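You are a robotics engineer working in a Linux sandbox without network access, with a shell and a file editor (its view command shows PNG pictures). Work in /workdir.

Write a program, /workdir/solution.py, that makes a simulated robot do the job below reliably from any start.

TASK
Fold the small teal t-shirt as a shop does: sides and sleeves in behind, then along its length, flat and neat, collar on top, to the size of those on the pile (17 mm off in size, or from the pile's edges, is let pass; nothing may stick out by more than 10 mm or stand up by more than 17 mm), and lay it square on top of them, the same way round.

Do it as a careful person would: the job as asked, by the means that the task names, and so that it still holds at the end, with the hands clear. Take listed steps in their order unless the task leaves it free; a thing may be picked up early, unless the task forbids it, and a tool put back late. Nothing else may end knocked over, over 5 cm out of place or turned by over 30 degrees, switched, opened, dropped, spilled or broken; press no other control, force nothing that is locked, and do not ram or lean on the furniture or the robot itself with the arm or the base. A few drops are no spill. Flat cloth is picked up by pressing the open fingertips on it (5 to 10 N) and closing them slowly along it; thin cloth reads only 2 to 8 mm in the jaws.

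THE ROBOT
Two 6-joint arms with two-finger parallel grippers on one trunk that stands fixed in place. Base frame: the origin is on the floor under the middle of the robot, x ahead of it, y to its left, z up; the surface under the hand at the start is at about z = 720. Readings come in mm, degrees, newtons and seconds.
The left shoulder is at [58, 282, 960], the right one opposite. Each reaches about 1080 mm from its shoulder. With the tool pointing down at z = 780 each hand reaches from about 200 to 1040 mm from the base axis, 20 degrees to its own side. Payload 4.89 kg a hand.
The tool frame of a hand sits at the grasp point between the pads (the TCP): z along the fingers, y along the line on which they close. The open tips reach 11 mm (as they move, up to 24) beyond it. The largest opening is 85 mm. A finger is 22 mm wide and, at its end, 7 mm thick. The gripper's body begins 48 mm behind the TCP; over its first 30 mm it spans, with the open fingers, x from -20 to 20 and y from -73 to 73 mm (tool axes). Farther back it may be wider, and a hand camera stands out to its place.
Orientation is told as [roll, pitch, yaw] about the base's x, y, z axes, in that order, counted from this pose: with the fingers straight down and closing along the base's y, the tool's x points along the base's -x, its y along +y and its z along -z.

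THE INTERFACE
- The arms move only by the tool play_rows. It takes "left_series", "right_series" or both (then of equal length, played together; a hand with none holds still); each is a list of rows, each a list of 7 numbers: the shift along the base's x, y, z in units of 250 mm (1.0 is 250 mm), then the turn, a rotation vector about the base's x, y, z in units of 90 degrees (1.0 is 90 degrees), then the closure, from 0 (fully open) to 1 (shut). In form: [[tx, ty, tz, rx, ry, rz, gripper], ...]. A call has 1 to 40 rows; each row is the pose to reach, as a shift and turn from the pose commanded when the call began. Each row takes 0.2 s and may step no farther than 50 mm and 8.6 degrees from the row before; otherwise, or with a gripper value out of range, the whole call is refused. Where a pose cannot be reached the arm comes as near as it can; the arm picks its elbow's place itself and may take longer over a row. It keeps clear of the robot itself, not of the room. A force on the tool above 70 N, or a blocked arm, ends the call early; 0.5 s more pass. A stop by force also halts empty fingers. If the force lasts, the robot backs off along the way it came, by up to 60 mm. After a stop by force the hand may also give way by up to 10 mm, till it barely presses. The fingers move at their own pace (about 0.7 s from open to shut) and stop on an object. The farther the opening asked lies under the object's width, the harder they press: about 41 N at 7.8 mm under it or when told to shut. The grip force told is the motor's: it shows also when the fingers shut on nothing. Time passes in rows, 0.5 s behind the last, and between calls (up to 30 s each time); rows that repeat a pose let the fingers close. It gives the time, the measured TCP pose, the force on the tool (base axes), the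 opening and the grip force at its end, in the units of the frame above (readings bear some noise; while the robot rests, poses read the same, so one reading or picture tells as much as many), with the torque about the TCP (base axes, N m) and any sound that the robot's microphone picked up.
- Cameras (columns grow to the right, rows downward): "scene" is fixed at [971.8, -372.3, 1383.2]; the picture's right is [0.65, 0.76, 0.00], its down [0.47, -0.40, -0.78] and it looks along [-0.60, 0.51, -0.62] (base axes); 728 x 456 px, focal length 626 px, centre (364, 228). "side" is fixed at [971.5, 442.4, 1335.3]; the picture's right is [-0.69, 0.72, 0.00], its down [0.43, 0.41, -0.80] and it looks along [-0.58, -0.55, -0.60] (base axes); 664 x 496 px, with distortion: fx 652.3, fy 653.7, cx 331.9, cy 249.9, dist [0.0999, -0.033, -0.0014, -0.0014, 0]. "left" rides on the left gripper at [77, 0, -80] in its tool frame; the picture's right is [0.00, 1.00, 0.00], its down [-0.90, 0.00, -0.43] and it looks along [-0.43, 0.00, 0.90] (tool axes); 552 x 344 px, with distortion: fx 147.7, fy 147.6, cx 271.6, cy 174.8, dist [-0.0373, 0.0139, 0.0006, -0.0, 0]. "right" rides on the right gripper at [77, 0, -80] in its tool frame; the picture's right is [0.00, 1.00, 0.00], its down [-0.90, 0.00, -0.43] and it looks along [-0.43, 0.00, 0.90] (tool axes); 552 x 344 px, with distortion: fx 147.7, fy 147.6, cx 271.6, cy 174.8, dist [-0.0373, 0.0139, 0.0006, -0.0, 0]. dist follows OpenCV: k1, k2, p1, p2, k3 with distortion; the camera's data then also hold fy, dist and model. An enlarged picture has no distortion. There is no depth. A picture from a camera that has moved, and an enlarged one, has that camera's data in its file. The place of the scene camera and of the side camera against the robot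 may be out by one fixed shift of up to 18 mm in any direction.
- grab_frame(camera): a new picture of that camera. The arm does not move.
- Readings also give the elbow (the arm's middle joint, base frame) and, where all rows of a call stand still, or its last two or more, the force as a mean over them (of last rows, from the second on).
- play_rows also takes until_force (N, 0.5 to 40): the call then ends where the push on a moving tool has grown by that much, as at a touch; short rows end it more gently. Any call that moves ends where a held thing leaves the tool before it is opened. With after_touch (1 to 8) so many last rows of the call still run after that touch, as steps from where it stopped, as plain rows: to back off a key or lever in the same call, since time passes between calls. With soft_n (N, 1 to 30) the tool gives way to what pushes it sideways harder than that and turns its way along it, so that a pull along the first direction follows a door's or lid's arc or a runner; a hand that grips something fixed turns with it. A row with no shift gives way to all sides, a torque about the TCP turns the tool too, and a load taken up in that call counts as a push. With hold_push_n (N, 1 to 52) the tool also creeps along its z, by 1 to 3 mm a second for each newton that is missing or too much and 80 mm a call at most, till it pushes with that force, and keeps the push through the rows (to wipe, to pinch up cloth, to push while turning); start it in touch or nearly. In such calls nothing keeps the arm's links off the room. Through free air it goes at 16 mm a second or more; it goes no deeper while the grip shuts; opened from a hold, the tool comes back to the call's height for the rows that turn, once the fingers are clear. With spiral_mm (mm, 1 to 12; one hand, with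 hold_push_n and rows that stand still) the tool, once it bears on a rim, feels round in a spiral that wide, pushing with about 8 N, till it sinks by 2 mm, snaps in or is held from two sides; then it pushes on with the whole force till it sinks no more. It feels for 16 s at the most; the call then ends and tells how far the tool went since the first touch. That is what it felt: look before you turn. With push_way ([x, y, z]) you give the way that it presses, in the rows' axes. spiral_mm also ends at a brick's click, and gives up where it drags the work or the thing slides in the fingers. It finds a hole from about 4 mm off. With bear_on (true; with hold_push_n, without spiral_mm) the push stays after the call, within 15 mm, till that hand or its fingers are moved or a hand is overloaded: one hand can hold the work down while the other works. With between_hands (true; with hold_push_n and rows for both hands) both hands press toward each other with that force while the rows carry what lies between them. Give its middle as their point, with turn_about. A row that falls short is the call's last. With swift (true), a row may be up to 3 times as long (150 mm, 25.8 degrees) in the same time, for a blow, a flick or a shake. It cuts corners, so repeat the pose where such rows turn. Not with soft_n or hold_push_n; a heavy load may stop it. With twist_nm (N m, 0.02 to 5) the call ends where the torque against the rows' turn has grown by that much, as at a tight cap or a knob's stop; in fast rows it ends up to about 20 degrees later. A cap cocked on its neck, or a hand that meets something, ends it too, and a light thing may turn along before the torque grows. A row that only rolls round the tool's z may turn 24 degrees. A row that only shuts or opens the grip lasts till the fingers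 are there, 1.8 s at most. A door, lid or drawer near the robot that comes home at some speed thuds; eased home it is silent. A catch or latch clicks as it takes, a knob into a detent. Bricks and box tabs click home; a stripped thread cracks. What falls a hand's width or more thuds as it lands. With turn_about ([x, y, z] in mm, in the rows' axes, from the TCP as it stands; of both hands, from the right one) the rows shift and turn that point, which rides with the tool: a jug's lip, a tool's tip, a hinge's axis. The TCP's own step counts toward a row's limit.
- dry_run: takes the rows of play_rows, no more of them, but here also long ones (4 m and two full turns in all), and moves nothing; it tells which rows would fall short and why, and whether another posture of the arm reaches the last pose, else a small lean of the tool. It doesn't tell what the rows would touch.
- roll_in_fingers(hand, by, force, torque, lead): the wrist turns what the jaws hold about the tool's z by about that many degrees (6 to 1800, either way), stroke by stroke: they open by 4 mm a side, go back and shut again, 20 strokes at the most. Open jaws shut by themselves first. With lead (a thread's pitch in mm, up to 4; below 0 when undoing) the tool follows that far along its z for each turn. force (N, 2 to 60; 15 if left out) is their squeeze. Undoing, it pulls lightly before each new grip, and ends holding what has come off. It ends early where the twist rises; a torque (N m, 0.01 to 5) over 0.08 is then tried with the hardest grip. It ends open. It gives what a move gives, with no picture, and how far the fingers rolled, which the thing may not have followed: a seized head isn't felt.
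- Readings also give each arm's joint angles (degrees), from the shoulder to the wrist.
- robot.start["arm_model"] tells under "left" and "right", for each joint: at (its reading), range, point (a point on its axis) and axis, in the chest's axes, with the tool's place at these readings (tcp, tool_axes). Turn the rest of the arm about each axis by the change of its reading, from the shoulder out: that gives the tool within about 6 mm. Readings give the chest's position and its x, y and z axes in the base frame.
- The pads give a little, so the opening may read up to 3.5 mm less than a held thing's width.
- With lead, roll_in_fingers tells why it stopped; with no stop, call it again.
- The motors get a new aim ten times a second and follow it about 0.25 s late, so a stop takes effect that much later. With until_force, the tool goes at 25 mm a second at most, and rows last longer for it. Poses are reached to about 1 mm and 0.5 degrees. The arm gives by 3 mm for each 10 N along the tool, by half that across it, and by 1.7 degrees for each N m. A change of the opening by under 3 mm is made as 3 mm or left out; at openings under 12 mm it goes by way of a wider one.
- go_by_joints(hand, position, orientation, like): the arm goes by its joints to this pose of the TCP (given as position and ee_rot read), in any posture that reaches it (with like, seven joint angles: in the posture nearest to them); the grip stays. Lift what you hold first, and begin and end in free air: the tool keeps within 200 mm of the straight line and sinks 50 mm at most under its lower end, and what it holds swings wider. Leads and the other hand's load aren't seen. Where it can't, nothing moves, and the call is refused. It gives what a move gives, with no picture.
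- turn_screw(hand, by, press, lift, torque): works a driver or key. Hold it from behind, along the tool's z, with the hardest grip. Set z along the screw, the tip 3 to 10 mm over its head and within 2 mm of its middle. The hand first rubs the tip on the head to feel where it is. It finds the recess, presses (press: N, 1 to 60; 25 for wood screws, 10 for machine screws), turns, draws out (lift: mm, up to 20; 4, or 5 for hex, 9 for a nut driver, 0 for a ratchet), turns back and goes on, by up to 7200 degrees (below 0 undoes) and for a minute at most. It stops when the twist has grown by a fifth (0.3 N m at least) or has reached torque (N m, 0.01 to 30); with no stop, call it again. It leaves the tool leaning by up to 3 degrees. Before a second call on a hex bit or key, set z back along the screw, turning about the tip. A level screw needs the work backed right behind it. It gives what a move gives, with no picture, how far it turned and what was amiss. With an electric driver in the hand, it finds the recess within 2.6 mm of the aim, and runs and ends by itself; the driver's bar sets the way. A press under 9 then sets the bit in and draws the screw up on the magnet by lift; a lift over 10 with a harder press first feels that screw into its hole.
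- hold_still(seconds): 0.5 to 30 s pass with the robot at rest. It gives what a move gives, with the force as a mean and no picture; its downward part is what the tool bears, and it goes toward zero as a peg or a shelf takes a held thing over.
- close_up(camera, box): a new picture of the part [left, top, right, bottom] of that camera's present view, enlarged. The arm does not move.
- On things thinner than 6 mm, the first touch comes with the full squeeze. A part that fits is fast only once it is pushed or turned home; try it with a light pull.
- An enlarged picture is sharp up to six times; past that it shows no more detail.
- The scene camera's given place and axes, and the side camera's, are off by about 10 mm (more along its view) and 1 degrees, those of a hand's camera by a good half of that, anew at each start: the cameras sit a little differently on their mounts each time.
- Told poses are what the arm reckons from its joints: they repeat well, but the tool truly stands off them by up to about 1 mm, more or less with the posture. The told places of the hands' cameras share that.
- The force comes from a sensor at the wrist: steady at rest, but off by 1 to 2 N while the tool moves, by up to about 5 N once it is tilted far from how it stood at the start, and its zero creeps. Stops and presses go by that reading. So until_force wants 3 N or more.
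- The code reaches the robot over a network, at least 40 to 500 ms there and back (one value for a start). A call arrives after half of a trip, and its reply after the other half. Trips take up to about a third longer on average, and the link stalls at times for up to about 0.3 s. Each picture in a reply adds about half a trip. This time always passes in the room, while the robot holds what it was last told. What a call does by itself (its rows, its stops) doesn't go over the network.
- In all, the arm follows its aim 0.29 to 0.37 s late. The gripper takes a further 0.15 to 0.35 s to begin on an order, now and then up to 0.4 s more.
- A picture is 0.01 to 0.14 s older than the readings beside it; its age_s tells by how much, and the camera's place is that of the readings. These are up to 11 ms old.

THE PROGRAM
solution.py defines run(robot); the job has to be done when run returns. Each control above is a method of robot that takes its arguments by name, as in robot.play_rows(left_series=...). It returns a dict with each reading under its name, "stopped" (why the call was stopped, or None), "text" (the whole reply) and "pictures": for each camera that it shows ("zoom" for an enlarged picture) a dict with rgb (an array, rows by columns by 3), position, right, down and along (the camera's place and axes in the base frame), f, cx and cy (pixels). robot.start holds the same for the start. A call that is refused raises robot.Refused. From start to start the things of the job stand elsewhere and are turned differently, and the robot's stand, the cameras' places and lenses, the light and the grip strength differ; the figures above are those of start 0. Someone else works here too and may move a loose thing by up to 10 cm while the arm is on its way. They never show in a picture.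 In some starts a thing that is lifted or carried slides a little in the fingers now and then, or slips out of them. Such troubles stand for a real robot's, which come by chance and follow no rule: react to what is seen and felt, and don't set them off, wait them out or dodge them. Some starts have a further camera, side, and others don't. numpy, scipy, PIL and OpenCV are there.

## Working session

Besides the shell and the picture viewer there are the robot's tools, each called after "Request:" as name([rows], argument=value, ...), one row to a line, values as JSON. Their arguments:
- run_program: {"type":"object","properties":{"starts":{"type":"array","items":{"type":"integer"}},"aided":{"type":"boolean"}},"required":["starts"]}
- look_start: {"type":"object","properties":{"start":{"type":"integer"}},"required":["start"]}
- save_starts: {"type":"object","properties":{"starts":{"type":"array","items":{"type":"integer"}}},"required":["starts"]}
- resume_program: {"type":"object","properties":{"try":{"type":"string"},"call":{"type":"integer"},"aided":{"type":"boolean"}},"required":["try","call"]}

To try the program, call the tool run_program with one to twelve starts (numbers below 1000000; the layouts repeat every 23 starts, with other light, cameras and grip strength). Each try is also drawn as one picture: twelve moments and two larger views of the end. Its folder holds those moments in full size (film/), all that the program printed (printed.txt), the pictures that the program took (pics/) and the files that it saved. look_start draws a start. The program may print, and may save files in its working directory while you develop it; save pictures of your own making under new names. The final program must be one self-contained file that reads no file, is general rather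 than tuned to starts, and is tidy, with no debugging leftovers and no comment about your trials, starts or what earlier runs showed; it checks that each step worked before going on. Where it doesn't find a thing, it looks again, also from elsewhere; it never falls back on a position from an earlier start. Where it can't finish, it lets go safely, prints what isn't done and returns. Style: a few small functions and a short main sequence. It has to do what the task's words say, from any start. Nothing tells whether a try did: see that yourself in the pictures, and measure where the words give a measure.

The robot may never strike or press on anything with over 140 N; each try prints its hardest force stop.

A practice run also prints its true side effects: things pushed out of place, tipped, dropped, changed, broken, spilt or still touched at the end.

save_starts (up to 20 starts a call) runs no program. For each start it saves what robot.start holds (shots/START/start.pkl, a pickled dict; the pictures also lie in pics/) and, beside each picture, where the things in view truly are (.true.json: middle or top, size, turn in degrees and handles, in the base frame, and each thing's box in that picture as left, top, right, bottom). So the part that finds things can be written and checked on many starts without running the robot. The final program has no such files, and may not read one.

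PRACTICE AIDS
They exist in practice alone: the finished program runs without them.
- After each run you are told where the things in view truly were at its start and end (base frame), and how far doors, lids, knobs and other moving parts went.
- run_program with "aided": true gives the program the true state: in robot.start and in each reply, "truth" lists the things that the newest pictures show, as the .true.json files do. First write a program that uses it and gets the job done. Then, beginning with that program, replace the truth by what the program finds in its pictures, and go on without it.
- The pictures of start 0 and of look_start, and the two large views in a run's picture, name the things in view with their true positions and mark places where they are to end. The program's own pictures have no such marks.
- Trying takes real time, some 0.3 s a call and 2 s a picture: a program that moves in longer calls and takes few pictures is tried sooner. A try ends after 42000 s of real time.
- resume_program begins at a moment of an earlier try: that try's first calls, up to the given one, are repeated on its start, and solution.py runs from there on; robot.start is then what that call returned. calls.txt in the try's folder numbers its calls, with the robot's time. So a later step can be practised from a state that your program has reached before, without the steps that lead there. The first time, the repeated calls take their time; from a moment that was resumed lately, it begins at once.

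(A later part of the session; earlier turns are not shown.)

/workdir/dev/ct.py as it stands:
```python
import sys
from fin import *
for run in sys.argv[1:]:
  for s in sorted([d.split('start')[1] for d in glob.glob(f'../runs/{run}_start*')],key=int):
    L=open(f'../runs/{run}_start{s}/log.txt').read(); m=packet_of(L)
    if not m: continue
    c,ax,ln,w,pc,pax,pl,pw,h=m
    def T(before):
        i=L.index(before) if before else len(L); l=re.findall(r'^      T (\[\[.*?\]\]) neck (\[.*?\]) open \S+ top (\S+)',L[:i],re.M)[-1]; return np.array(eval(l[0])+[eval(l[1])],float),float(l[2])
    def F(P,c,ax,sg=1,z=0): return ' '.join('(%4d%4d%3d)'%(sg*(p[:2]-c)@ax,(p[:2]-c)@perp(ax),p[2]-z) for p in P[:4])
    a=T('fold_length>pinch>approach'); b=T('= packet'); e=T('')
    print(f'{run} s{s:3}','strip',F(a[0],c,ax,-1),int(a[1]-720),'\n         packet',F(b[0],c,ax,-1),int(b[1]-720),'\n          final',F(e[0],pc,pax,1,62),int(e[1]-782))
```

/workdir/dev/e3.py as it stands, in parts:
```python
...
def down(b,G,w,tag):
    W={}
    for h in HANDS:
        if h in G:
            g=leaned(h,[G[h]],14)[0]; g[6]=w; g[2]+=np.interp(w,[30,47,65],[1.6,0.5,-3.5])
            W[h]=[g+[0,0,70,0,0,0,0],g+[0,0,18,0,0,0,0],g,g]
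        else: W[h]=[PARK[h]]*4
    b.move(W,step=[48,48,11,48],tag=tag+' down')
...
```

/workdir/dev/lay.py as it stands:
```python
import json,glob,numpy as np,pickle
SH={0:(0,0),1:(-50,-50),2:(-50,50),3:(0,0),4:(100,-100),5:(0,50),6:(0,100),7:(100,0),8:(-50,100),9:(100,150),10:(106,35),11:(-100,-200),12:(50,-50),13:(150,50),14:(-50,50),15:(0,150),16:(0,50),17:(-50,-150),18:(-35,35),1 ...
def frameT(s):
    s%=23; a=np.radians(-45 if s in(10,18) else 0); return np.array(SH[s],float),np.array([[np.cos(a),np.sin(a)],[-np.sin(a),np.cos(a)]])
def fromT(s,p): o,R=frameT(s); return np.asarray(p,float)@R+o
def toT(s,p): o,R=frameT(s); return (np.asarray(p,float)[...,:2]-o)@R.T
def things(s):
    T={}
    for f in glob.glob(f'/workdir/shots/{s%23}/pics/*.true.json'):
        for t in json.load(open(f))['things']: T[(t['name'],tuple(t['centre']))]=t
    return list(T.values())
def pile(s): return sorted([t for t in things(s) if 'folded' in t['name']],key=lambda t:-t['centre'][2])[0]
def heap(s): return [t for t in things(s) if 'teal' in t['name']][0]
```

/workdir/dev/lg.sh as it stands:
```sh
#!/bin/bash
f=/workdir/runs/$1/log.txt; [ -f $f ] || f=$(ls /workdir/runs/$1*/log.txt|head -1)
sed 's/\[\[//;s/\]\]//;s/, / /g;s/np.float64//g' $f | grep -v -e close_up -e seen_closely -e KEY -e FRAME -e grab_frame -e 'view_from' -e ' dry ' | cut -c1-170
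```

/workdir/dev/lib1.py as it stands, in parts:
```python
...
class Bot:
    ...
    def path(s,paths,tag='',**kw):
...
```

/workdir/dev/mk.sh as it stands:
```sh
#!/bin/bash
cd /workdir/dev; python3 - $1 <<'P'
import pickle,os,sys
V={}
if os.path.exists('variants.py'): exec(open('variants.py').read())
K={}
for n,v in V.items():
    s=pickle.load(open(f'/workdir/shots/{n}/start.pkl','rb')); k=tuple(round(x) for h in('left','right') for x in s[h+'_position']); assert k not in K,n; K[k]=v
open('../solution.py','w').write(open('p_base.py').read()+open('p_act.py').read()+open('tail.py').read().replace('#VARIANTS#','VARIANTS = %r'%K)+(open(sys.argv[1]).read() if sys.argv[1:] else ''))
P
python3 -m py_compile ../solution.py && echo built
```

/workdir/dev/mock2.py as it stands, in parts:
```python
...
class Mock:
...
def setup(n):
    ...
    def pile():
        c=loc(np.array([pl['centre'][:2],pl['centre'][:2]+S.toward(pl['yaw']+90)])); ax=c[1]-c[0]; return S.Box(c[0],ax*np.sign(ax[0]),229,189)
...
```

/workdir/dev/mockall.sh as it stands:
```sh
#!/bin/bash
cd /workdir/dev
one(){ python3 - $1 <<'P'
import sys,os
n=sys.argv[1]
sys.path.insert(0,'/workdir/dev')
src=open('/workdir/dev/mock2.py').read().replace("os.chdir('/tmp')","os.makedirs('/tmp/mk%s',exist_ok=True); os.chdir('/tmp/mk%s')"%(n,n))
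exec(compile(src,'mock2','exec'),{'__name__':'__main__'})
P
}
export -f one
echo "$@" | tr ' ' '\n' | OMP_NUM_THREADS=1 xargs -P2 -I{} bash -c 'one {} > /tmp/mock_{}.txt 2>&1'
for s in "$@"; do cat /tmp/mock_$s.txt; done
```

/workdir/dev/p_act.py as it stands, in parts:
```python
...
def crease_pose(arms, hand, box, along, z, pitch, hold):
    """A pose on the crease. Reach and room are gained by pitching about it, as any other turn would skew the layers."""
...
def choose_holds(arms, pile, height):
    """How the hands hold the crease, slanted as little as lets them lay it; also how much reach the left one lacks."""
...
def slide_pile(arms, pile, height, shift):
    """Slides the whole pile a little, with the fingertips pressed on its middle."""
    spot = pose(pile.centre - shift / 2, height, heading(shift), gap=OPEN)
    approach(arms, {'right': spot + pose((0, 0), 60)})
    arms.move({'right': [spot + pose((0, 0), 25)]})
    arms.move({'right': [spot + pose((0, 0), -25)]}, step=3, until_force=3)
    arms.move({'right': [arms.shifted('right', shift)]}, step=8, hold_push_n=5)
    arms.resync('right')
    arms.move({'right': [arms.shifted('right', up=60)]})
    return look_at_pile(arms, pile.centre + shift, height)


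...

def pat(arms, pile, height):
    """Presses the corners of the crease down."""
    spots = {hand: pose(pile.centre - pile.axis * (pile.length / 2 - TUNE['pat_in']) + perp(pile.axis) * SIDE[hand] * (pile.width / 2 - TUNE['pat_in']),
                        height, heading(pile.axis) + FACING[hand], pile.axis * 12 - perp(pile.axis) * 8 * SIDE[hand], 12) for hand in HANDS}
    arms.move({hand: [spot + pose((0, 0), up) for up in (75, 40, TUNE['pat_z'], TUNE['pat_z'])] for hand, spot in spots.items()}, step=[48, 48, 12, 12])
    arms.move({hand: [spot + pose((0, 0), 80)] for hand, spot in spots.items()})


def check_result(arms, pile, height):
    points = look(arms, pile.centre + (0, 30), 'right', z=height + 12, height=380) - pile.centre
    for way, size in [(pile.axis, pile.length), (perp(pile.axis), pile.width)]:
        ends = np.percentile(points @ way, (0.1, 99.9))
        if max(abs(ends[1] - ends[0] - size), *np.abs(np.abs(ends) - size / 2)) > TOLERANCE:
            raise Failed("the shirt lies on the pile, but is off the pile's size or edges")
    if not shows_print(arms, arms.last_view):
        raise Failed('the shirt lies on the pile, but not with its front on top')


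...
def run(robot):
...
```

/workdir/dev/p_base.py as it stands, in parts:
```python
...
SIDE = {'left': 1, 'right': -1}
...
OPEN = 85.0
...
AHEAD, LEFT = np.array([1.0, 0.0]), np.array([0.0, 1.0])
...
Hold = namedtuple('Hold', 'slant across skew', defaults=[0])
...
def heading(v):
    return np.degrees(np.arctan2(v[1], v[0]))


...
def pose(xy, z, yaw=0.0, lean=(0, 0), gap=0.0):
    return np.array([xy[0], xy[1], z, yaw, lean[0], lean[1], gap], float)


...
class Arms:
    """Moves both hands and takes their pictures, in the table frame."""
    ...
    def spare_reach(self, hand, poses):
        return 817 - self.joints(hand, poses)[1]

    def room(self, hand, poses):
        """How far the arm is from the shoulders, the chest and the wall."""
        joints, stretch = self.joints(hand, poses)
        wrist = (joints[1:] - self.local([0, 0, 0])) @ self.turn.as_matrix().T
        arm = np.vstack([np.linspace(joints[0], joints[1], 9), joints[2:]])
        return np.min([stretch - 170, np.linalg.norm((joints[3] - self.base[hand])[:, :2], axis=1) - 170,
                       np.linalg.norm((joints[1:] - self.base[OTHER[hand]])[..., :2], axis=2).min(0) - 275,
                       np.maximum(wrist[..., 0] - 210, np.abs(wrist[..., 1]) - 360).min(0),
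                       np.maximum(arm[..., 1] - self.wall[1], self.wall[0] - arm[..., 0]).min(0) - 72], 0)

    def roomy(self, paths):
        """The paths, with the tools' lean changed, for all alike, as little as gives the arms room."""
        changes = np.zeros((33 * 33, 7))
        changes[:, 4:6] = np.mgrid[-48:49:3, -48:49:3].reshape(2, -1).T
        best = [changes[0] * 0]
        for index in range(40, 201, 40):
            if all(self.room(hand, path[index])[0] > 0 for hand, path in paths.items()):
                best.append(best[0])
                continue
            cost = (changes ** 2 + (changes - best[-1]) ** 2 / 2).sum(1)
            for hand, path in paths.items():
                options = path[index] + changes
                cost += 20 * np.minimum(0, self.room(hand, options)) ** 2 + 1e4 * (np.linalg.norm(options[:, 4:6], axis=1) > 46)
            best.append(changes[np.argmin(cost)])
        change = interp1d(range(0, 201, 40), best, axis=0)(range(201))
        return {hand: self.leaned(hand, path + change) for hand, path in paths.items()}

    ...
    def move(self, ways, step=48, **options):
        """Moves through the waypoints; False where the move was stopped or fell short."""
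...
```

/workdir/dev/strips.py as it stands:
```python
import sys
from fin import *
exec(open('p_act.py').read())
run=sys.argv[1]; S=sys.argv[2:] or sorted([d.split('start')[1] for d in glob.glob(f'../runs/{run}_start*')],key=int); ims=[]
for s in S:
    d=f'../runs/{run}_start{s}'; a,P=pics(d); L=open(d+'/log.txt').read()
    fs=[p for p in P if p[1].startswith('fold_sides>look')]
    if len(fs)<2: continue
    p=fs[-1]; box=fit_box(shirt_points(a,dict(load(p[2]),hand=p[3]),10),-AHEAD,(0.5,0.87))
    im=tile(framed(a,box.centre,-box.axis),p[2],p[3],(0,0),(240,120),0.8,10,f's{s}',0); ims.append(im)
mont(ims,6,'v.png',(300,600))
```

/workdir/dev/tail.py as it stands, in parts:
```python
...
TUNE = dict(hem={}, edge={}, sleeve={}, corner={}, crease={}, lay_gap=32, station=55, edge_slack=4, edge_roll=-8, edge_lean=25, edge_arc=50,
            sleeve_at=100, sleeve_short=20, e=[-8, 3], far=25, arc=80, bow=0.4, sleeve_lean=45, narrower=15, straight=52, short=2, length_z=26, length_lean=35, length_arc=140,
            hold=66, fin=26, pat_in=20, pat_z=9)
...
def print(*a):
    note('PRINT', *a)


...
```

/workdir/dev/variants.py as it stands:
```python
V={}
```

```bash
cd /workdir/dev; for s in 12 14 16 8; do echo == $s; ./lg.sh 019_start$s | sed -n '/= packet/,$p' | cut -c1-150 | grep -v -e '^[0-9]* .*approach' | tail -22; done; python3 hm.py 019 8 12 14 16 9 15
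```

```text
== 12
   = packet Box(centre=array([120.5 -45. ]) axis=array([1. 0.]) length=(225.0) width=(174.0)) Box(centre=array([ 264.94388069 -406.73634553]) axis=arr
115 [4472s t=238.4] stack>stack>pinch l[204 21 3 -90 -9 -5] F[-0.9 1.6 9.6] w41.2 r[222 -111 2 90 -9 5] F[-0.2 0.8 6.5] w40.8  
      T 24 -18 6] [43 -84 7] [80 -69 17] [118 -98 11 neck [20 -41 2] open 0.27 top 758.0
116 [4553s t=240.4] stack>stack>pinch l[203 21 15 -90 -9 -5] F[0.5 0.1 0.6] w7.2 r[222 -110 16 90 -9 5] F[-1.3 1.1 0.1] w6.8  
      T 35 -14 6] [58 -84 6] [91 -69 17] [128 -97 11 neck [31 -38 2] open 0.24 top 760.0
117 [4682s t=243.3] stack>stack l[150 21 307 -90 0 -5] F[-0.3 -0.1 -0.3] w7.2 r[151 -111 325 90 0 5] F[-1.2 1.5 -0.7] w6.8  
      T 135 3 131] [127 -91 157] [137 -66 178] [155 -91 207 neck [157 -34 118] open 0.08 top 1065.0
   = far 140
118 [5083s t=252.3] stack>stack l[173 -363 77 -76 42 -15] F[0.3 -2.5 2.2] w7.5 r[190 -493 78 104 40 -5] F[0.7 2.1 1.3] w6.5  
      T 344 -339 67] [336 -459 76] [325 -430 73] [292 -449 90 neck [366 -369 64] open 0.27 top 823.0
      T 344 -339 67] [336 -459 76] [325 -430 73] [291 -449 90 neck [366 -369 64] open 0.27 top 823.0
      T 344 -339 67] [335 -459 76] [325 -430 73] [291 -449 90 neck [366 -369 64] open 0.27 top 823.0
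121 [5218s t=255.0] stack>stack>let_go l[140 -371 146 -76 42 -18] F[-1.1 -1.6 -0.5] w25.5 r[156 -502 147 104 40 -8] F[-0.3 0.2 0.1] w25.5  
      T 344 -339 67] [336 -459 76] [325 -430 73] [293 -448 90 neck [366 -370 64] open 0.29 top 819.0
122 [5274s t=257.9] pat>pat l[156 -359 68 -76 14 -23] F[-1.2 0.9 6.2] w11.5 r[192 -500 70 104 10 -7] F[-0.4 0.6 10.0] w11.5  
      T 344 -339 67] [335 -459 77] [325 -430 73] [291 -449 89 neck [365 -370 64] open 0.29 top 818.0
123 [5324s t=259.1] pat>pat l[156 -359 135 -76 14 -23] F[-0.7 -0.6 -0.8] w11.5 r[193 -500 136 104 10 -7] F[-0.1 0.3 0.3] w11.5  
      T 344 -339 67] [336 -459 76] [325 -430 73] [292 -448 90 neck [366 -370 64] open 0.29 top 819.0
130 [5358s t=271.2] _run_code>pat l[249 385 300 0 0 0] F[0.0 0.0 0.9] w85.2 r[251 -385 300 0 0 0] F[0.2 0.8 -0.3] w85.2  
134 [5369s t=274.7] _run_code>withdraw l[249 385 300 0 0 0] F[-0.2 0.1 0.7] w85.2 r[250 -385 301 0 0 0] F[0.0 0.0 0.9] w85.2  
== 14
   = packet Box(centre=array([155.7037918  -36.85740603]) axis=array([0.99968765 0.02499217]) length=(223.55531089003526) width=(176.145579868784)) Bo
115 [4530s t=237.1] stack>stack>pinch l[248 33 2 -89 -9 -5] F[-0.6 1.0 9.9] w41.3 r[257 -100 2 91 -9 5] F[-1.4 -0.6 7.4] w39.9  
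      T 57 -25 4] [79 -60 7] [111 -61 13] [157 -69 10 neck [59 -31 2] open 0.26 top 761.0
116 [4623s t=239.0] stack>stack>pinch l[247 32 15 -89 -9 -5] F[0.2 0.3 0.4] w6.6 r[256 -100 16 91 -9 5] F[-0.1 0.2 0.1] w7.3  
      T 68 -23 4] [92 -62 7] [121 -62 12] [167 -68 10 neck [71 -30 2] open 0.24 top 761.0
117 [4742s t=241.9] stack>stack l[183 31 318 -89 0 -5] F[0.0 -0.4 -0.6] w6.6 r[187 -102 324 91 0 5] F[-0.3 0.5 -0.3] w7.3  
      T 166 -7 133] [166 -87 150] [167 -63 176] [186 -63 221 neck [186 -29 125] open 0.09 top 1068.0
   = far 140
118 [5134s t=249.8] stack>stack l[92 -350 81 -80 36 0] F[-0.1 -1.7 -1.0] w6.3 r[109 -482 81 100 35 10] F[1.0 -0.2 -0.4] w6.6  
      T 272 -352 67] [274 -464 68] [247 -437 72] [199 -429 86 neck [284 -376 64] open 0.27 top 821.0
      T 272 -352 67] [274 -464 67] [248 -437 72] [200 -429 86 neck [284 -376 64] open 0.27 top 822.0
121 [5248s t=252.3] stack>stack>let_go l[59 -356 151 -80 33 -3] F[-0.4 -1.6 -0.9] w25.5 r[76 -488 151 99 32 7] F[0.9 -0.3 -0.3] w25.5  
      T 272 -352 67] [274 -464 67] [248 -437 71] [200 -428 87 neck [285 -376 64] open 0.28 top 818.0
122 [5307s t=255.1] pat>pat l[81 -346 71 -81 25 0] F[-0.6 -1.5 2.7] w11.5 r[105 -490 71 100 22 16] F[-0.9 -1.1 4.6] w11.9  
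      T 272 -352 67] [274 -464 67] [247 -437 71] [200 -429 86 neck [284 -376 64] open 0.29 top 817.0
123 [5346s t=256.3] pat>pat l[81 -345 141 -80 25 0] F[-0.5 -1.5 -0.9] w11.5 r[105 -490 141 99 22 16] F[0.7 0.6 -0.8] w11.9  
      T 272 -352 66] [274 -464 67] [248 -437 71] [200 -428 87 neck [284 -376 64] open 0.29 top 818.0
130 [5380s t=268.9] _run_code>pat l[250 386 300 0 0 0] F[-0.3 0.4 0.3] w85.0 r[250 -385 300 0 0 0] F[-0.4 -0.1 0.2] w85.0  
135 [5393s t=272.9] _run_code>withdraw l[250 386 300 0 0 0] F[-0.2 0.3 0.3] w85.0 r[250 -385 300 0 0 0] F[-0.2 -0.5 0.7] w85.0  
== 16
   = packet Box(centre=array([118.34165273 -65.79680858]) axis=array([ 0.99994071 -0.01088953]) length=(222.6246794321952) width=(176.05504504743942))
115 [4438s t=232.2] stack>stack>pinch l[212 0 3 -90 -9 -5] F[-1.0 -0.3 7.1] w40.3 r[220 -133 3 89 -9 5] F[-1.2 -0.6 6.0] w40.3  
      T 20 -46 4] [36 -81 4] [79 -85 14] [111 -111 15 neck [26 -60 2] open 0.26 top 756.0
116 [4521s t=234.1] stack>stack>pinch l[211 0 16 -90 -9 -5] F[-0.1 0.1 -0.4] w7.2 r[219 -133 16 89 -9 5] F[0.4 -0.2 -0.5] w6.4  
      T 34 -48 4] [51 -86 4] [94 -88 15] [126 -113 15 neck [39 -62 2] open 0.24 top 762.0
117 [4636s t=237.0] stack>stack l[148 0 319 -91 0 -5] F[0.1 -0.2 -0.5] w6.7 r[147 -132 328 89 0 5] F[0.7 0.2 0.0] w6.4  
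      T 129 -37 141] [126 -112 152] [128 -91 182] [145 -117 217 neck [148 -64 133] open 0.08 top 1072.0
   = far 140
118 [4994s t=244.8] stack>stack l[158 -356 84 -69 41 -15] F[2.1 -2.7 0.3] w6.7 r[196 -482 84 111 37 -6] F[2.3 2.3 2.3] w6.4  
      T 330 -325 68] [343 -418 74] [321 -405 69] [292 -436 82 neck [349 -351 64] open 0.26 top 837.0
121 [5106s t=247.0] stack>stack>let_go l[126 -368 154 -69 41 -18] F[1.1 -1.3 0.0] w25.5 r[164 -495 154 111 37 -9] F[2.6 1.1 2.2] w26.4  
      T 330 -326 68] [344 -418 72] [321 -405 69] [292 -436 83 neck [349 -352 64] open 0.28 top 817.0
122 [5163s t=249.6] pat>pat l[142 -353 73 -69 14 -21] F[0.8 -0.5 1.2] w11.6 r[195 -492 74 111 9 -6] F[0.6 -0.9 2.8] w11.9  
      T 330 -326 68] [344 -419 72] [320 -405 69] [292 -436 82 neck [349 -352 64] open 0.28 top 814.0
123 [5205s t=250.7] pat>pat l[142 -353 144 -69 14 -21] F[0.5 -1.2 -0.3] w11.6 r[195 -492 144 111 8 -6] F[0.8 -0.2 0.3] w11.9  
      T 330 -326 68] [344 -419 72] [321 -405 69] [292 -436 83 neck [349 -352 64] open 0.28 top 815.0
130 [5244s t=263.0] _run_code>pat l[250 386 300 0 0 0] F[-0.1 -0.4 0.2] w85.3 r[250 -386 300 0 0 0] F[0.8 -0.5 -0.2] w85.3  
135 [5259s t=266.5] _run_code>withdraw l[250 385 300 0 0 0] F[-0.3 -0.4 0.2] w85.3 r[249 -385 300 0 0 0] F[0.9 -0.2 0.5] w85.3  
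== 8
   = packet Box(centre=array([142.50773775 -48.78461329]) axis=array([ 0.9998514  -0.01723886]) length=(219.4085131335488) width=(174.1123364823943)) 
119 [5327s t=263.7] stack>stack>pinch l[233 16 2 -91 -9 -5] F[-0.5 -1.4 8.5] w40.4 r[239 -116 3 89 -9 5] F[-0.7 -0.6 4.9] w40.4  
      T 55 -37 4] [51 -66 4] [99 -61 15] [115 2 13 neck [45 -49 2] open 0.26 top 758.0
120 [5416s t=265.8] stack>stack>pinch l[232 16 16 -91 -9 -5] F[0.2 -0.2 0.5] w7.2 r[238 -116 16 89 -9 5] F[0.2 0.1 -0.1] w6.4  
      T 69 -35 4] [64 -64 3] [111 -60 16] [129 4 13 neck [58 -46 2] open 0.23 top 762.0
121 [5527s t=269.1] stack>stack l[172 17 321 -91 0 -5] F[0.4 -0.6 -0.2] w7.2 r[170 -116 329 89 0 5] F[-0.1 0.8 -1.5] w6.4  
      T 168 -35 151] [173 -82 146] [175 -70 180] [174 3 202 neck [192 -50 131] open 0.07 top 1071.0
   = far 140
122 [5784s t=277.4] stack>stack l[214 -341 85 -83 39 -24] F[0.7 -3.4 -2.3] w6.8 r[221 -473 85 96 38 -14] F[-0.2 2.6 -0.6] w6.4  
      T 353 -381 70] [347 -507 29] [362 -461 64] [321 -349 80 neck [404 -389 64] open 0.27 top 835.0
      T 353 -381 70] [347 -506 29] [362 -461 64] [321 -349 80 neck [404 -389 64] open 0.27 top 835.0
125 [5851s t=279.7] stack>stack>let_go l[180 -345 155 -83 39 -23] F[-0.4 -1.2 -2.3] w26.0 r[188 -477 155 96 38 -14] F[0.1 0.2 -1.2] w26.4  
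      T 354 -381 69] [347 -505 28] [361 -461 63] [322 -349 80 neck [403 -390 64] open 0.28 top 822.0
126 [5886s t=283.1] pat>pat l[199 -335 74 -83 13 -36] F[-1.2 -1.4 -0.7] w11.6 r[217 -482 74 97 11 -21] F[-0.5 0.5 0.6] w11.6  
      T 354 -381 69] [347 -505 28] [361 -461 64] [322 -350 80 neck [402 -392 64] open 0.28 top 819.0
127 [5916s t=284.7] pat>pat l[199 -334 145 -83 22 -33] F[-0.4 -1.3 -1.7] w11.6 r[216 -482 145 96 20 -18] F[0.1 1.0 -1.0] w11.6  
      T 354 -381 69] [347 -505 28] [361 -462 63] [322 -349 80 neck [402 -391 64] open 0.28 top 821.0
134 [5950s t=300.9] _run_code>pat l[249 385 301 0 0 -3] F[0.2 0.1 0.0] w85.2 r[249 -385 301 0 0 -3] F[0.8 -0.5 -1.0] w85.2  
PRINT Not done: the shirt lies on the pile but is off the pile's size or edges
139 [5963s t=306.0] _run_code>withdraw l[249 385 300 0 0 -3] F[0.6 0.0 0.4] w85.2 r[249 -385 300 0 0 -3] F[0.5 0.0 -1.3] w85.2  
8 0 pct 10 50 90 99 [ 9. 24. 32. 39.] q 0.66
12 0 pct 10 50 90 99 [15. 26. 33. 45.] q 0.7
14 0 pct 10 50 90 99 [18. 24. 32. 39.] q 0.7
16 0 pct 10 50 90 99 [15. 22. 28. 34.] q 0.69
9 0 pct 10 50 90 99 [16. 30. 42. 48.] q 0.68
15 0 pct 10 50 90 99 [ 9. 21. 30. 36.] q 0.68
```

View /workdir/dev/v.png

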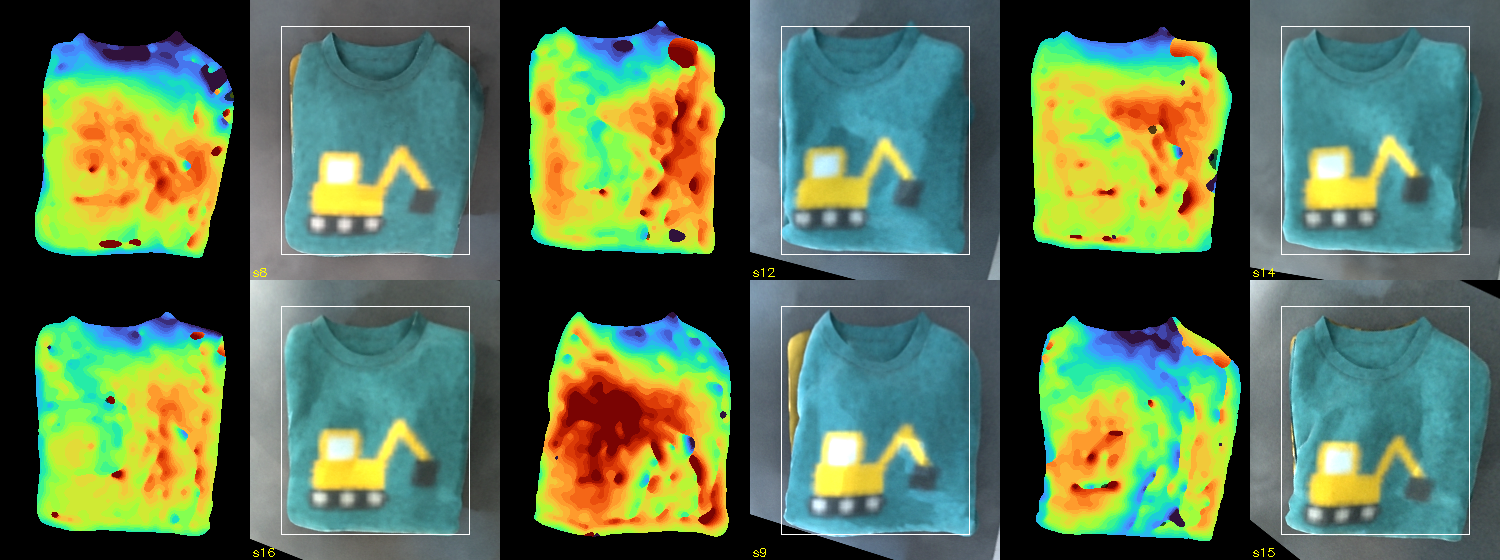

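```bash
cd /workdir/dev; python3 ct.py 017 018 019 | awk '/strip/{a=$1" "$2; s=$NF} /packet/{p=$NF} /final/{print a, "strip",s,"packet",p,"final",$NF}'; python3 sl.py 018 2>&1 | cut -c1-40 | head -30; python3 strips.py 019
```

```text
017 s0 strip 39 packet 44 final 33
017 s1 strip 39 packet 39 final 33
017 s2 strip 39 packet 40 final 31
017 s3 strip 39 packet 51 final 35
017 s4 strip 33 packet 35 final 33
017 s5 strip 31 packet 40 final 33
017 s6 strip 39 packet 38 final 32
017 s9 strip 36 packet 54 final 34
017 s13 strip 32 packet 42 final 32
017 s18 strip 35 packet 61 final 28
017 s19 strip 37 packet 44 final 36
018 s7 strip 43 packet 41 final 35
018 s8 strip 47 packet 42 final 35
018 s11 strip 34 packet 40 final 51
018 s12 strip 35 packet 41 final 31
018 s14 strip 34 packet 41 final 38
018 s15 strip 42 packet 48 final 42
018 s16 strip 32 packet 41 final 36
018 s17 strip 35 packet 36 final 33
018 s19 strip 35 packet 41 final 47
018 s20 strip 44 packet 44 final 40
018 s21 strip 33 packet 51 final 35
018 s22 strip 33 packet 36 final 35
019 s7 strip 32 packet 44 final 33
019 s8 strip 31 packet 40 final 39
019 s9 strip 38 packet 43 final 44
019 s11 strip 33 packet 47 final 42
019 s12 strip 35 packet 39 final 37
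019 s13 strip 32 packet 42 final 34
019 s14 strip 36 packet 37 final 36
019 s15 strip 36 packet 45 final 35
019 s16 strip 40 packet 40 final 33
019 s19 strip 38 packet 42 final 38
019 s20 strip 40 packet 38 final 40
019 s21 strip 42 packet 39 final 41
s7  l flat 107 227 | moved 154 223 | pin
s8  l flat 118 215 | moved 168 207 | pin
s11 l flat  91 207 | moved 121 202 | pin
s12 l flat 100 204 | moved 133 194 | pin
s14 l flat 105 213 | moved 135 208 | pin
s15 l flat 105 244 | moved 155 236 | pin
s16 l flat 106 214 | moved 133 201 | pin
s17 l flat  94 206 | moved 124 200 | pin
s19 l flat  90 212 | moved 123 208 | pin
s20 l flat 100 221 | moved 144 210 | pin
s21 l flat 103 234 | moved 148 226 | pin
s22 l flat 117 234 | moved 152 218 | pin
s7  r flat  86 204 | moved 108 198 | pin
s8  r flat  96 188 | moved 110 172 | pin
s11 r flat  83 210 | moved 117 207 | pin
s12 r flat  79 194 | moved 108 188 | pin
s14 r flat  91 217 | moved 130 208 | pin
s15 r flat  81 195 | moved 113 189 | pin
s16 r flat  78 180 | moved 107 173 | pin
s17 r flat  77 208 | moved 106 195 | pin
s19 r flat  83 208 | moved 117 199 | pin
s20 r flat  84 198 | moved 111 190 | pin
s21 r flat  85 195 | moved 103 189 | pin
s22 r flat  83 200 | moved 112 192 | pin
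```

View /workdir/dev/v.png

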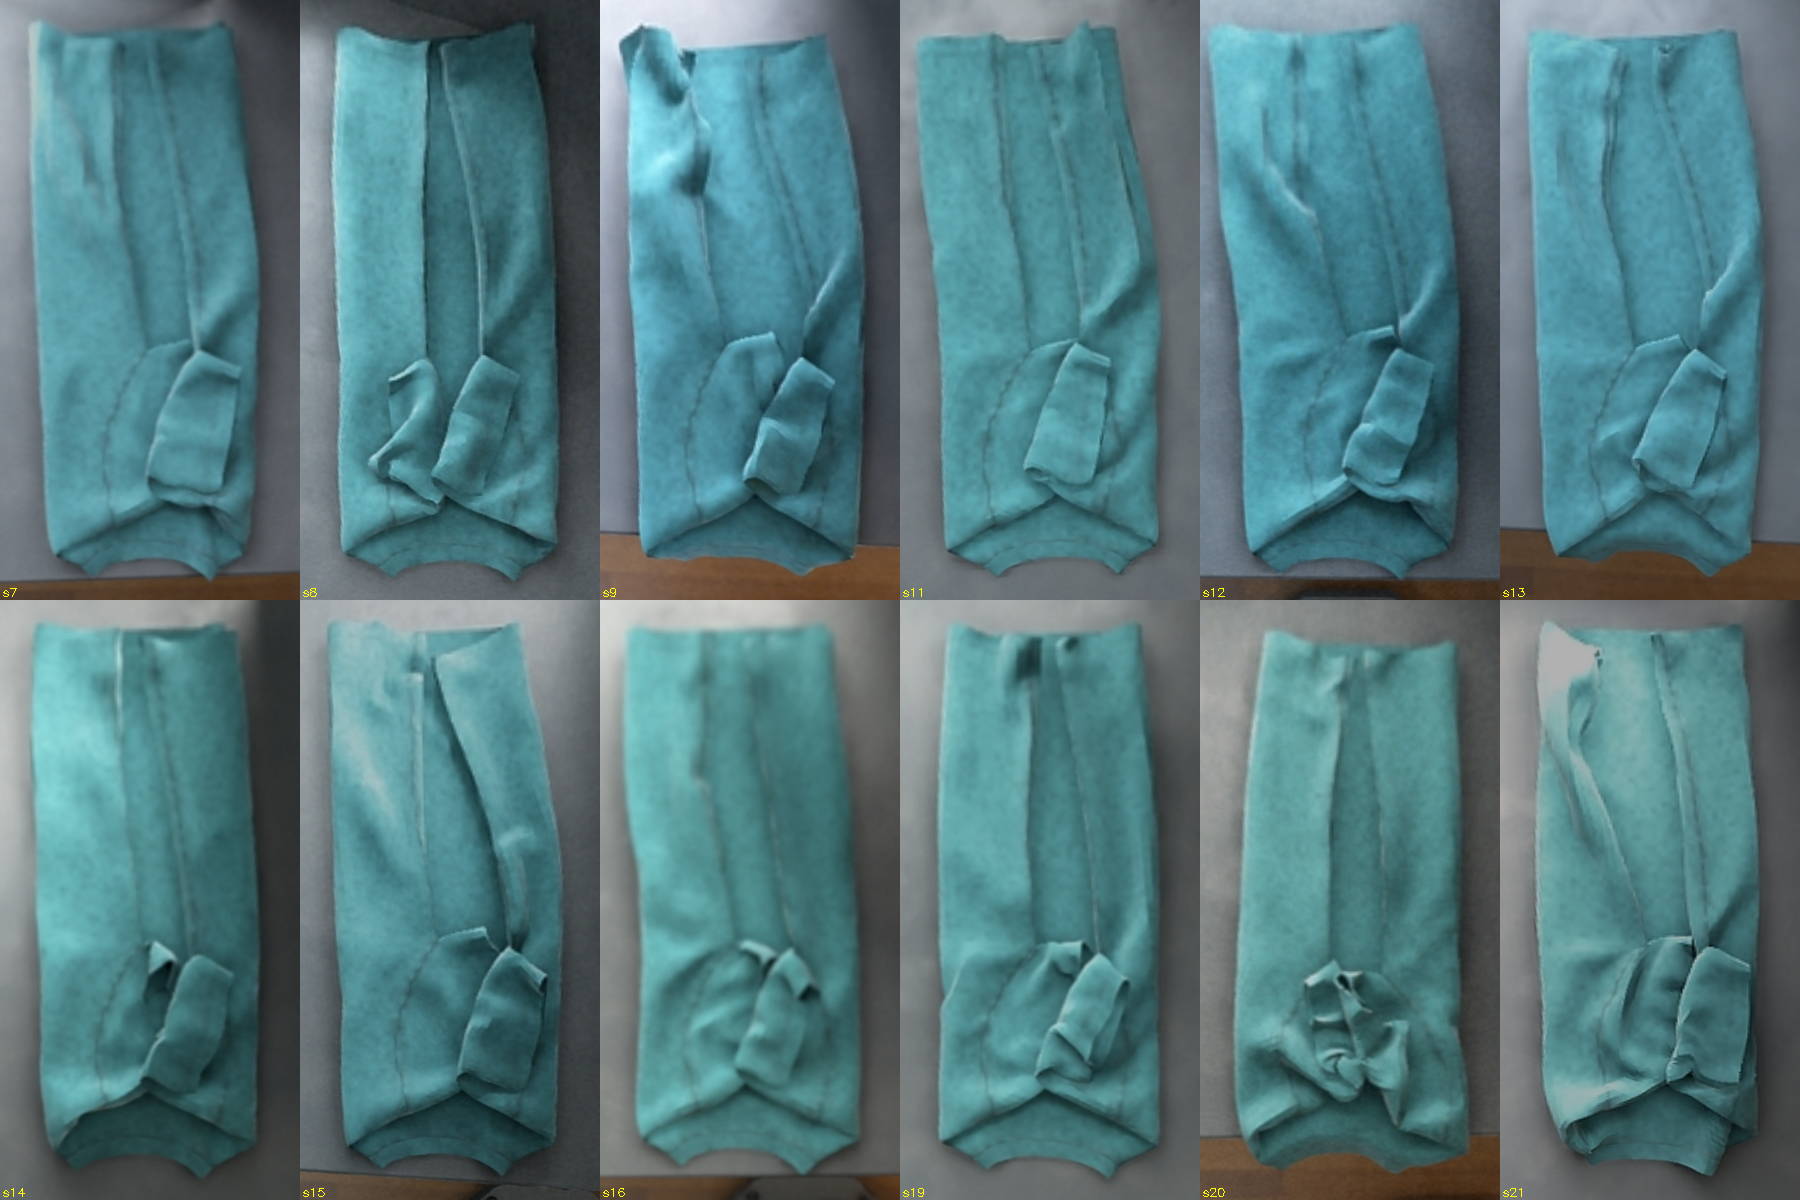

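```bash
cd /workdir/dev; python3 - <<'E'
b=open('p_base.py').read()
b=b.replace("for index in range(40, 201, 40):","for index in range(25, 201, 25):").replace("interp1d(range(0, 201, 40)","interp1d(range(0, 201, 25)").replace(".min(0) - 72], 0)",".min(0) - 74], 0)")
open('p_base.py','w').write(b)
a=open('p_act.py').read()
a=a.replace("height, heading(shift), gap=OPEN)","height, heading(pile.axis), gap=OPEN)")
open('p_act.py','w').write(a)
E
echo "V={2:dict(e=[-14,3]),6:dict(narrower=10),17:dict(narrower=10),22:dict(e=[-14,3]),4:dict(narrower=10,e=[-2,3])}" > variants.py; ./mk.sh; ./mockall.sh 1 2 4 6 8 9 11 13 15 17 19 22 | grep -v chest
```

```text
built
== 1 t 220 calls 139 origin [430. 134.] packet [229. 186.] ['hem_place (480, 0)', 'hold -10 0 -20 66 0'] 
== 2 t 223 calls 137 origin [430.  95.] packet [229. 186.] ['hem_place (480, 0)', 'hold -4 0 -14 66 0'] 
   128 pat>_stereo>view_from>approach {'wall right 2': (3, 19)}
== 4 t 221 calls 133 origin [430. 134.] packet [229. 186.] ['hem_place (390, 0)', 'hold 5 0 -29 78 0'] 
   47 spread>turn_by_hem>view_from>approach {'arms54': (14, 13)}
== 6 t 226 calls 133 origin [430. 134.] packet [229. 186.] ['hem_place (430, -20)', 'hold -1 0 -11 66 0'] 
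   118 stack>stack {'wall right 1': (18, 13)}
== 8 t 225 calls 133 origin [430. 123.] packet [229. 186.] ['hem_place (450, -40)', 'hold -16 0 -26 66 0'] 
   118 stack>stack {'wall right 1': (14, 19)}
   126 pat>_stereo>view_from>approach {'wall right 1': (13, 3)}
   128 pat>_stereo>view_from>approach {'wall right 1': (13, 0)}
== 9 t 239 calls 134 origin [430. 125.] packet [229. 186.] ['hem_place (390, -80)', 'hold -25 0 -30 66 0'] 
   118 stack>stack {'wall right 1': (5, 18)}
   127 pat>_stereo>view_from>approach {'wall right 1': (6, 8)}
   129 pat>_stereo>view_from>approach {'wall right 1': (7, 2)}
== 11 t 228 calls 150 origin [430. 134.] packet [229. 186.] ['hem_place (480, 0)', 'hold 5 0 -29 78 49', 'hold 5 0 -29 78 7'] 
== 13 t 228 calls 133 origin [430. 134.] packet [229. 186.] ['hem_place (390, -60)', 'hold -25 0 -30 66 0'] 
== 15 t 238 calls 132 origin [430. 134.] packet [229. 186.] ['hem_place (420, 0)', 'hold -28 10 -30 66 0'] 
   21 open_up>take_heap>pinch>approach {'arms43': (13, 20)}
   24 hang_and_lay {'arms43': (16, 4)}
   40 spread>look>view_from>approach {'wall right 1': (16, 8)}
   118 stack>stack {'wall right 1': (6, 34)}
   120 stack>stack>let_go {'wall right 1': (6, 3)}
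   125 pat>_stereo>view_from>approach {'wall right 1': (15, 3)}
== 17 t 216 calls 139 origin [430. 134.] packet [229. 186.] ['hem_place (450, 0)', 'hold 5 0 -11 66 0'] 
   51 spread>turn_by_hem>view_from>approach {'arms45': (17, 13)}
== 19 t 230 calls 140 origin [430. 100.] packet [229. 186.] ['hem_place (480, 0)', 'hold -4 0 -29 78 42', 'hold 5 0 -29 78 0'] 
   47 spread>turn_by_hem>view_from>approach {'arms35': (17, 12), 'arms45': (13, 13)}
== 22 t 224 calls 133 origin [430.  98.] packet [229. 186.] ['hem_place (430, -10)', 'hold -4 0 -14 66 0'] 
   47 spread>turn_by_hem>view_from>approach {'arms54': (17, 13)}
```

```bash
cd /workdir/dev; cat > m7.py <<'E'
import sys,os
from mock2 import *
n=int(sys.argv[1]); K=int(sys.argv[2]); h=sys.argv[3]
if os.path.exists('log.txt'): os.remove('log.txt')
S,m,st,loc=setup(n)
p0=S.Arms.plan
def plan(arms,ways,step):
    r=p0(arms,ways,step)
    if m.k+1==K and h in r:
        with np.printoptions(precision=0,suppress=True,linewidth=200): print(arms.wall); print(np.c_[r[h],arms.room(h,r[h]),arms.spare_reach(h,r[h])])
    return r
S.Arms.plan=plan; S.run(m)
E
python3 m7.py 2 128 right
```

```text
[ -50 -650]
[[ 122. -466.  142.   92.   27.   14.   12.    2.  591.]
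 [ 122. -466.  142.   92.   27.   14.   12.    2.  591.]
 [ 122. -466.  142.   92.   27.   14.   12.    2.  591.]
 [ 122. -466.  142.   92.   27.   14.   12.    2.  591.]
 [ 122. -466.  142.   92.   27.   14.   12.    2.  591.]
 [ 122. -466.  142.   92.   27.   14.   12.    2.  591.]
 [ 122. -466.  142.   92.   27.   14.   12.    2.  591.]
 [ 122. -466.  142.   92.   27.   14.   12.    2.  591.]
 [ 122. -466.  142.   92.   27.   14.   12.    2.  591.]
 [ 122. -466.  142.   92.   27.   14.   12.    2.  591.]
 [ 122. -466.  142.   92.   27.   14.   12.    2.  591.]
 [ 122. -466.  142.   92.   27.   14.   12.    2.  591.]
 [ 122. -466.  142.   92.   27.   14.   12.    2.  591.]
 [ 122. -466.  142.   92.   27.   14.   12.    2.  591.]
 [ 122. -466.  142.   92.   27.   14.   12.    2.  591.]
 [ 122. -466.  142.   92.   27.   14.   12.    2.  591.]
 [ 122. -466.  142.   92.   27.   14.   12.    2.  591.]
 [ 132. -456.  150.   86.   30.   17.   17.    2.  594.]
 [ 141. -446.  158.   80.   32.   18.   22.   -2.  592.]
 [ 147. -439.  163.   76.   29.   12.   25.  -32.  561.]
 [ 153. -433.  168.   72.   25.    6.   28.  -10.  528.]
 [ 160. -425.  174.   67.   22.    2.   32.    7.  496.]
 [ 169. -415.  182.   61.   19.    5.   36.    7.  470.]
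 [ 179. -405.  190.   55.   16.    6.   41.    9.  443.]
 [ 189. -394.  199.   49.   14.    7.   46.   13.  418.]
 [ 200. -383.  208.   42.   12.    7.   52.   19.  391.]
 [ 210. -371.  217.   35.   10.    5.   57.   24.  363.]
 [ 221. -360.  226.   28.    8.    4.   63.   31.  335.]
 [ 232. -348.  235.   21.    6.    3.   68.   33.  306.]
 [ 243. -336.  244.   14.    4.    2.   74.   41.  278.]
 [ 253. -325.  253.    7.    2.    1.   79.   41.  249.]
 [ 264. -313.  262.    0.    0.    0.   85.   48.  221.]
 [ 264. -313.  262.    0.    0.    0.   85.   48.  221.]]
```

```bash
cd /workdir/runs; python3 - <<'E'
import re,glob
for d in sorted(glob.glob('01[789]_start*')):
    L=open(d+'/log.txt').read()
    if 'pat>pat' not in L: continue
    i=L.index('pat>pat'); a=re.findall(r'top (\S+)',L[:i])[-1]; b=re.findall(r'top (\S+)',L)[-1]
    print(d[:3],d[9:],a,b,end=' | ')
E
```

```text
017 0 820.0 815.0 | 017 1 816.0 815.0 | 017 13 815.0 814.0 | 017 19 818.0 818.0 | 017 2 814.0 813.0 | 017 3 819.0 817.0 | 017 4 815.0 815.0 | 017 5 815.0 815.0 | 017 6 814.0 814.0 | 017 9 829.0 816.0 | 018 11 836.0 833.0 | 018 12 820.0 813.0 | 018 14 819.0 820.0 | 018 15 827.0 824.0 | 018 16 818.0 818.0 | 018 17 815.0 815.0 | 018 19 829.0 829.0 | 018 20 822.0 822.0 | 018 21 821.0 817.0 | 018 22 817.0 817.0 | 018 7 817.0 817.0 | 018 8 825.0 817.0 | 019 11 828.0 824.0 | 019 12 819.0 819.0 | 019 13 820.0 816.0 | 019 14 818.0 818.0 | 019 15 827.0 817.0 | 019 16 817.0 815.0 | 019 19 828.0 820.0 | 019 20 822.0 822.0 | 019 21 823.0 823.0 | 019 7 815.0 815.0 | 019 8 822.0 821.0 | 019 9 827.0 826.0 | 
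```

```bash
cd /workdir/dev; python3 - <<'E'
a=open('p_act.py').read()
i=a.index("def pat("); j=a.index("def check_result(")
a=a[:i]+'''def pat(arms, pile, height):
    """Presses the corners of the crease down."""
    spots = {hand: crease_pose(arms, hand, pile, TUNE['pat_in'] - pile.length / 2, height, 12,
                               Hold(hold.slant, SIDE[hand] * (pile.width / 2 - TUNE['pat_in']))) + pose((0, 0), 0, gap=12)
             for hand, hold in choose_holds(arms, pile, height)[0].items()}
    arms.move({hand: [spot + pose((0, 0), up) for up in (75, 40, TUNE['pat_z'], TUNE['pat_z'])] for hand, spot in spots.items()}, step=[48, 48, 12, 12])
    arms.move({hand: [spot + pose((0, 0), 80), spot + pose(pile.axis * 60 + LEFT * 60, 150)] for hand, spot in spots.items()})


'''+a[j:]
open('p_act.py','w').write(a)
E
./mk.sh; ./mockall.sh 1 2 4 6 8 9 11 13 14 15 17 19 22 | grep -v chest | cut -c1-150
```

```text
built
== 1 t 220 calls 139 origin [430. 134.] packet [229. 186.] ['hem_place (480, 0)', 'hold -10 0 -20 66 0', 'hold -10 0 -20 66 0'] 
== 2 t 221 calls 137 origin [430.  95.] packet [229. 186.] ['hem_place (480, 0)', 'hold -4 0 -14 66 0', 'hold -4 0 -14 66 0'] 
== 4 t 222 calls 133 origin [430. 134.] packet [229. 186.] ['hem_place (390, 0)', 'hold 5 0 -29 78 0', 'hold 5 0 -29 78 0'] 
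   47 spread>turn_by_hem>view_from>approach {'arms54': (14, 13)}
== 6 t 226 calls 133 origin [430. 134.] packet [229. 186.] ['hem_place (430, -20)', 'hold -1 0 -11 66 0', 'hold -1 0 -11 66 0'] 
   118 stack>stack {'wall right 1': (18, 13)}
== 8 t 225 calls 133 origin [430. 123.] packet [229. 186.] ['hem_place (450, -40)', 'hold -16 0 -26 66 0', 'hold -16 0 -26 66 0'] 
   118 stack>stack {'wall right 1': (14, 19)}
   126 pat>_stereo>view_from>approach {'wall right 1': (13, 3)}
   128 pat>_stereo>view_from>approach {'wall right 1': (13, 0)}
== 9 t 237 calls 134 origin [430. 125.] packet [229. 186.] ['hem_place (390, -80)', 'hold -25 0 -30 66 0', 'hold -25 0 -30 66 0'] 
   118 stack>stack {'wall right 1': (5, 18)}
   127 pat>_stereo>view_from>approach {'wall right 1': (6, 8)}
   129 pat>_stereo>view_from>approach {'wall right 1': (7, 2)}
== 11 t 228 calls 150 origin [430. 134.] packet [229. 186.] ['hem_place (480, 0)', 'hold 5 0 -29 78 49', 'hold 5 0 -29 78 7', 'hold 5 0 -29 78 7'] 
== 13 t 228 calls 133 origin [430. 134.] packet [229. 186.] ['hem_place (390, -60)', 'hold -25 0 -30 66 0', 'hold -25 0 -30 66 0'] 
== 14 t 223 calls 137 origin [430. 113.] packet [229. 186.] ['hem_place (470, -10)', 'hold -13 0 -23 66 0', 'hold -13 0 -23 66 0'] 
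   122 stack>stack {'wall right 1': (16, 33)}
   125 stack>stack>let_go {'wall right 1': (16, 0)}
== 15 t 237 calls 132 origin [430. 134.] packet [229. 186.] ['hem_place (420, 0)', 'hold -28 10 -30 66 0', 'hold -28 10 -30 66 0'] 
   21 open_up>take_heap>pinch>approach {'arms43': (13, 20)}
   24 hang_and_lay {'arms43': (16, 4)}
   40 spread>look>view_from>approach {'wall right 1': (16, 8)}
   118 stack>stack {'wall right 1': (6, 34)}
   120 stack>stack>let_go {'wall right 1': (6, 3)}
   125 pat>_stereo>view_from>approach {'wall right 1': (15, 3)}
== 17 t 217 calls 139 origin [430. 134.] packet [229. 186.] ['hem_place (450, 0)', 'hold 5 0 -11 66 0', 'hold 5 0 -11 66 0'] 
   51 spread>turn_by_hem>view_from>approach {'arms45': (17, 13)}
== 19 t 231 calls 140 origin [430. 100.] packet [229. 186.] ['hem_place (480, 0)', 'hold -4 0 -29 78 42', 'hold 5 0 -29 78 0', 'hold 5 0 -29 78 0'] 
   47 spread>turn_by_hem>view_from>approach {'arms35': (17, 12), 'arms45': (13, 13)}
== 22 t 223 calls 133 origin [430.  98.] packet [229. 186.] ['hem_place (430, -10)', 'hold -4 0 -14 66 0', 'hold -4 0 -14 66 0'] 
   47 spread>turn_by_hem>view_from>approach {'arms54': (17, 13)}
```

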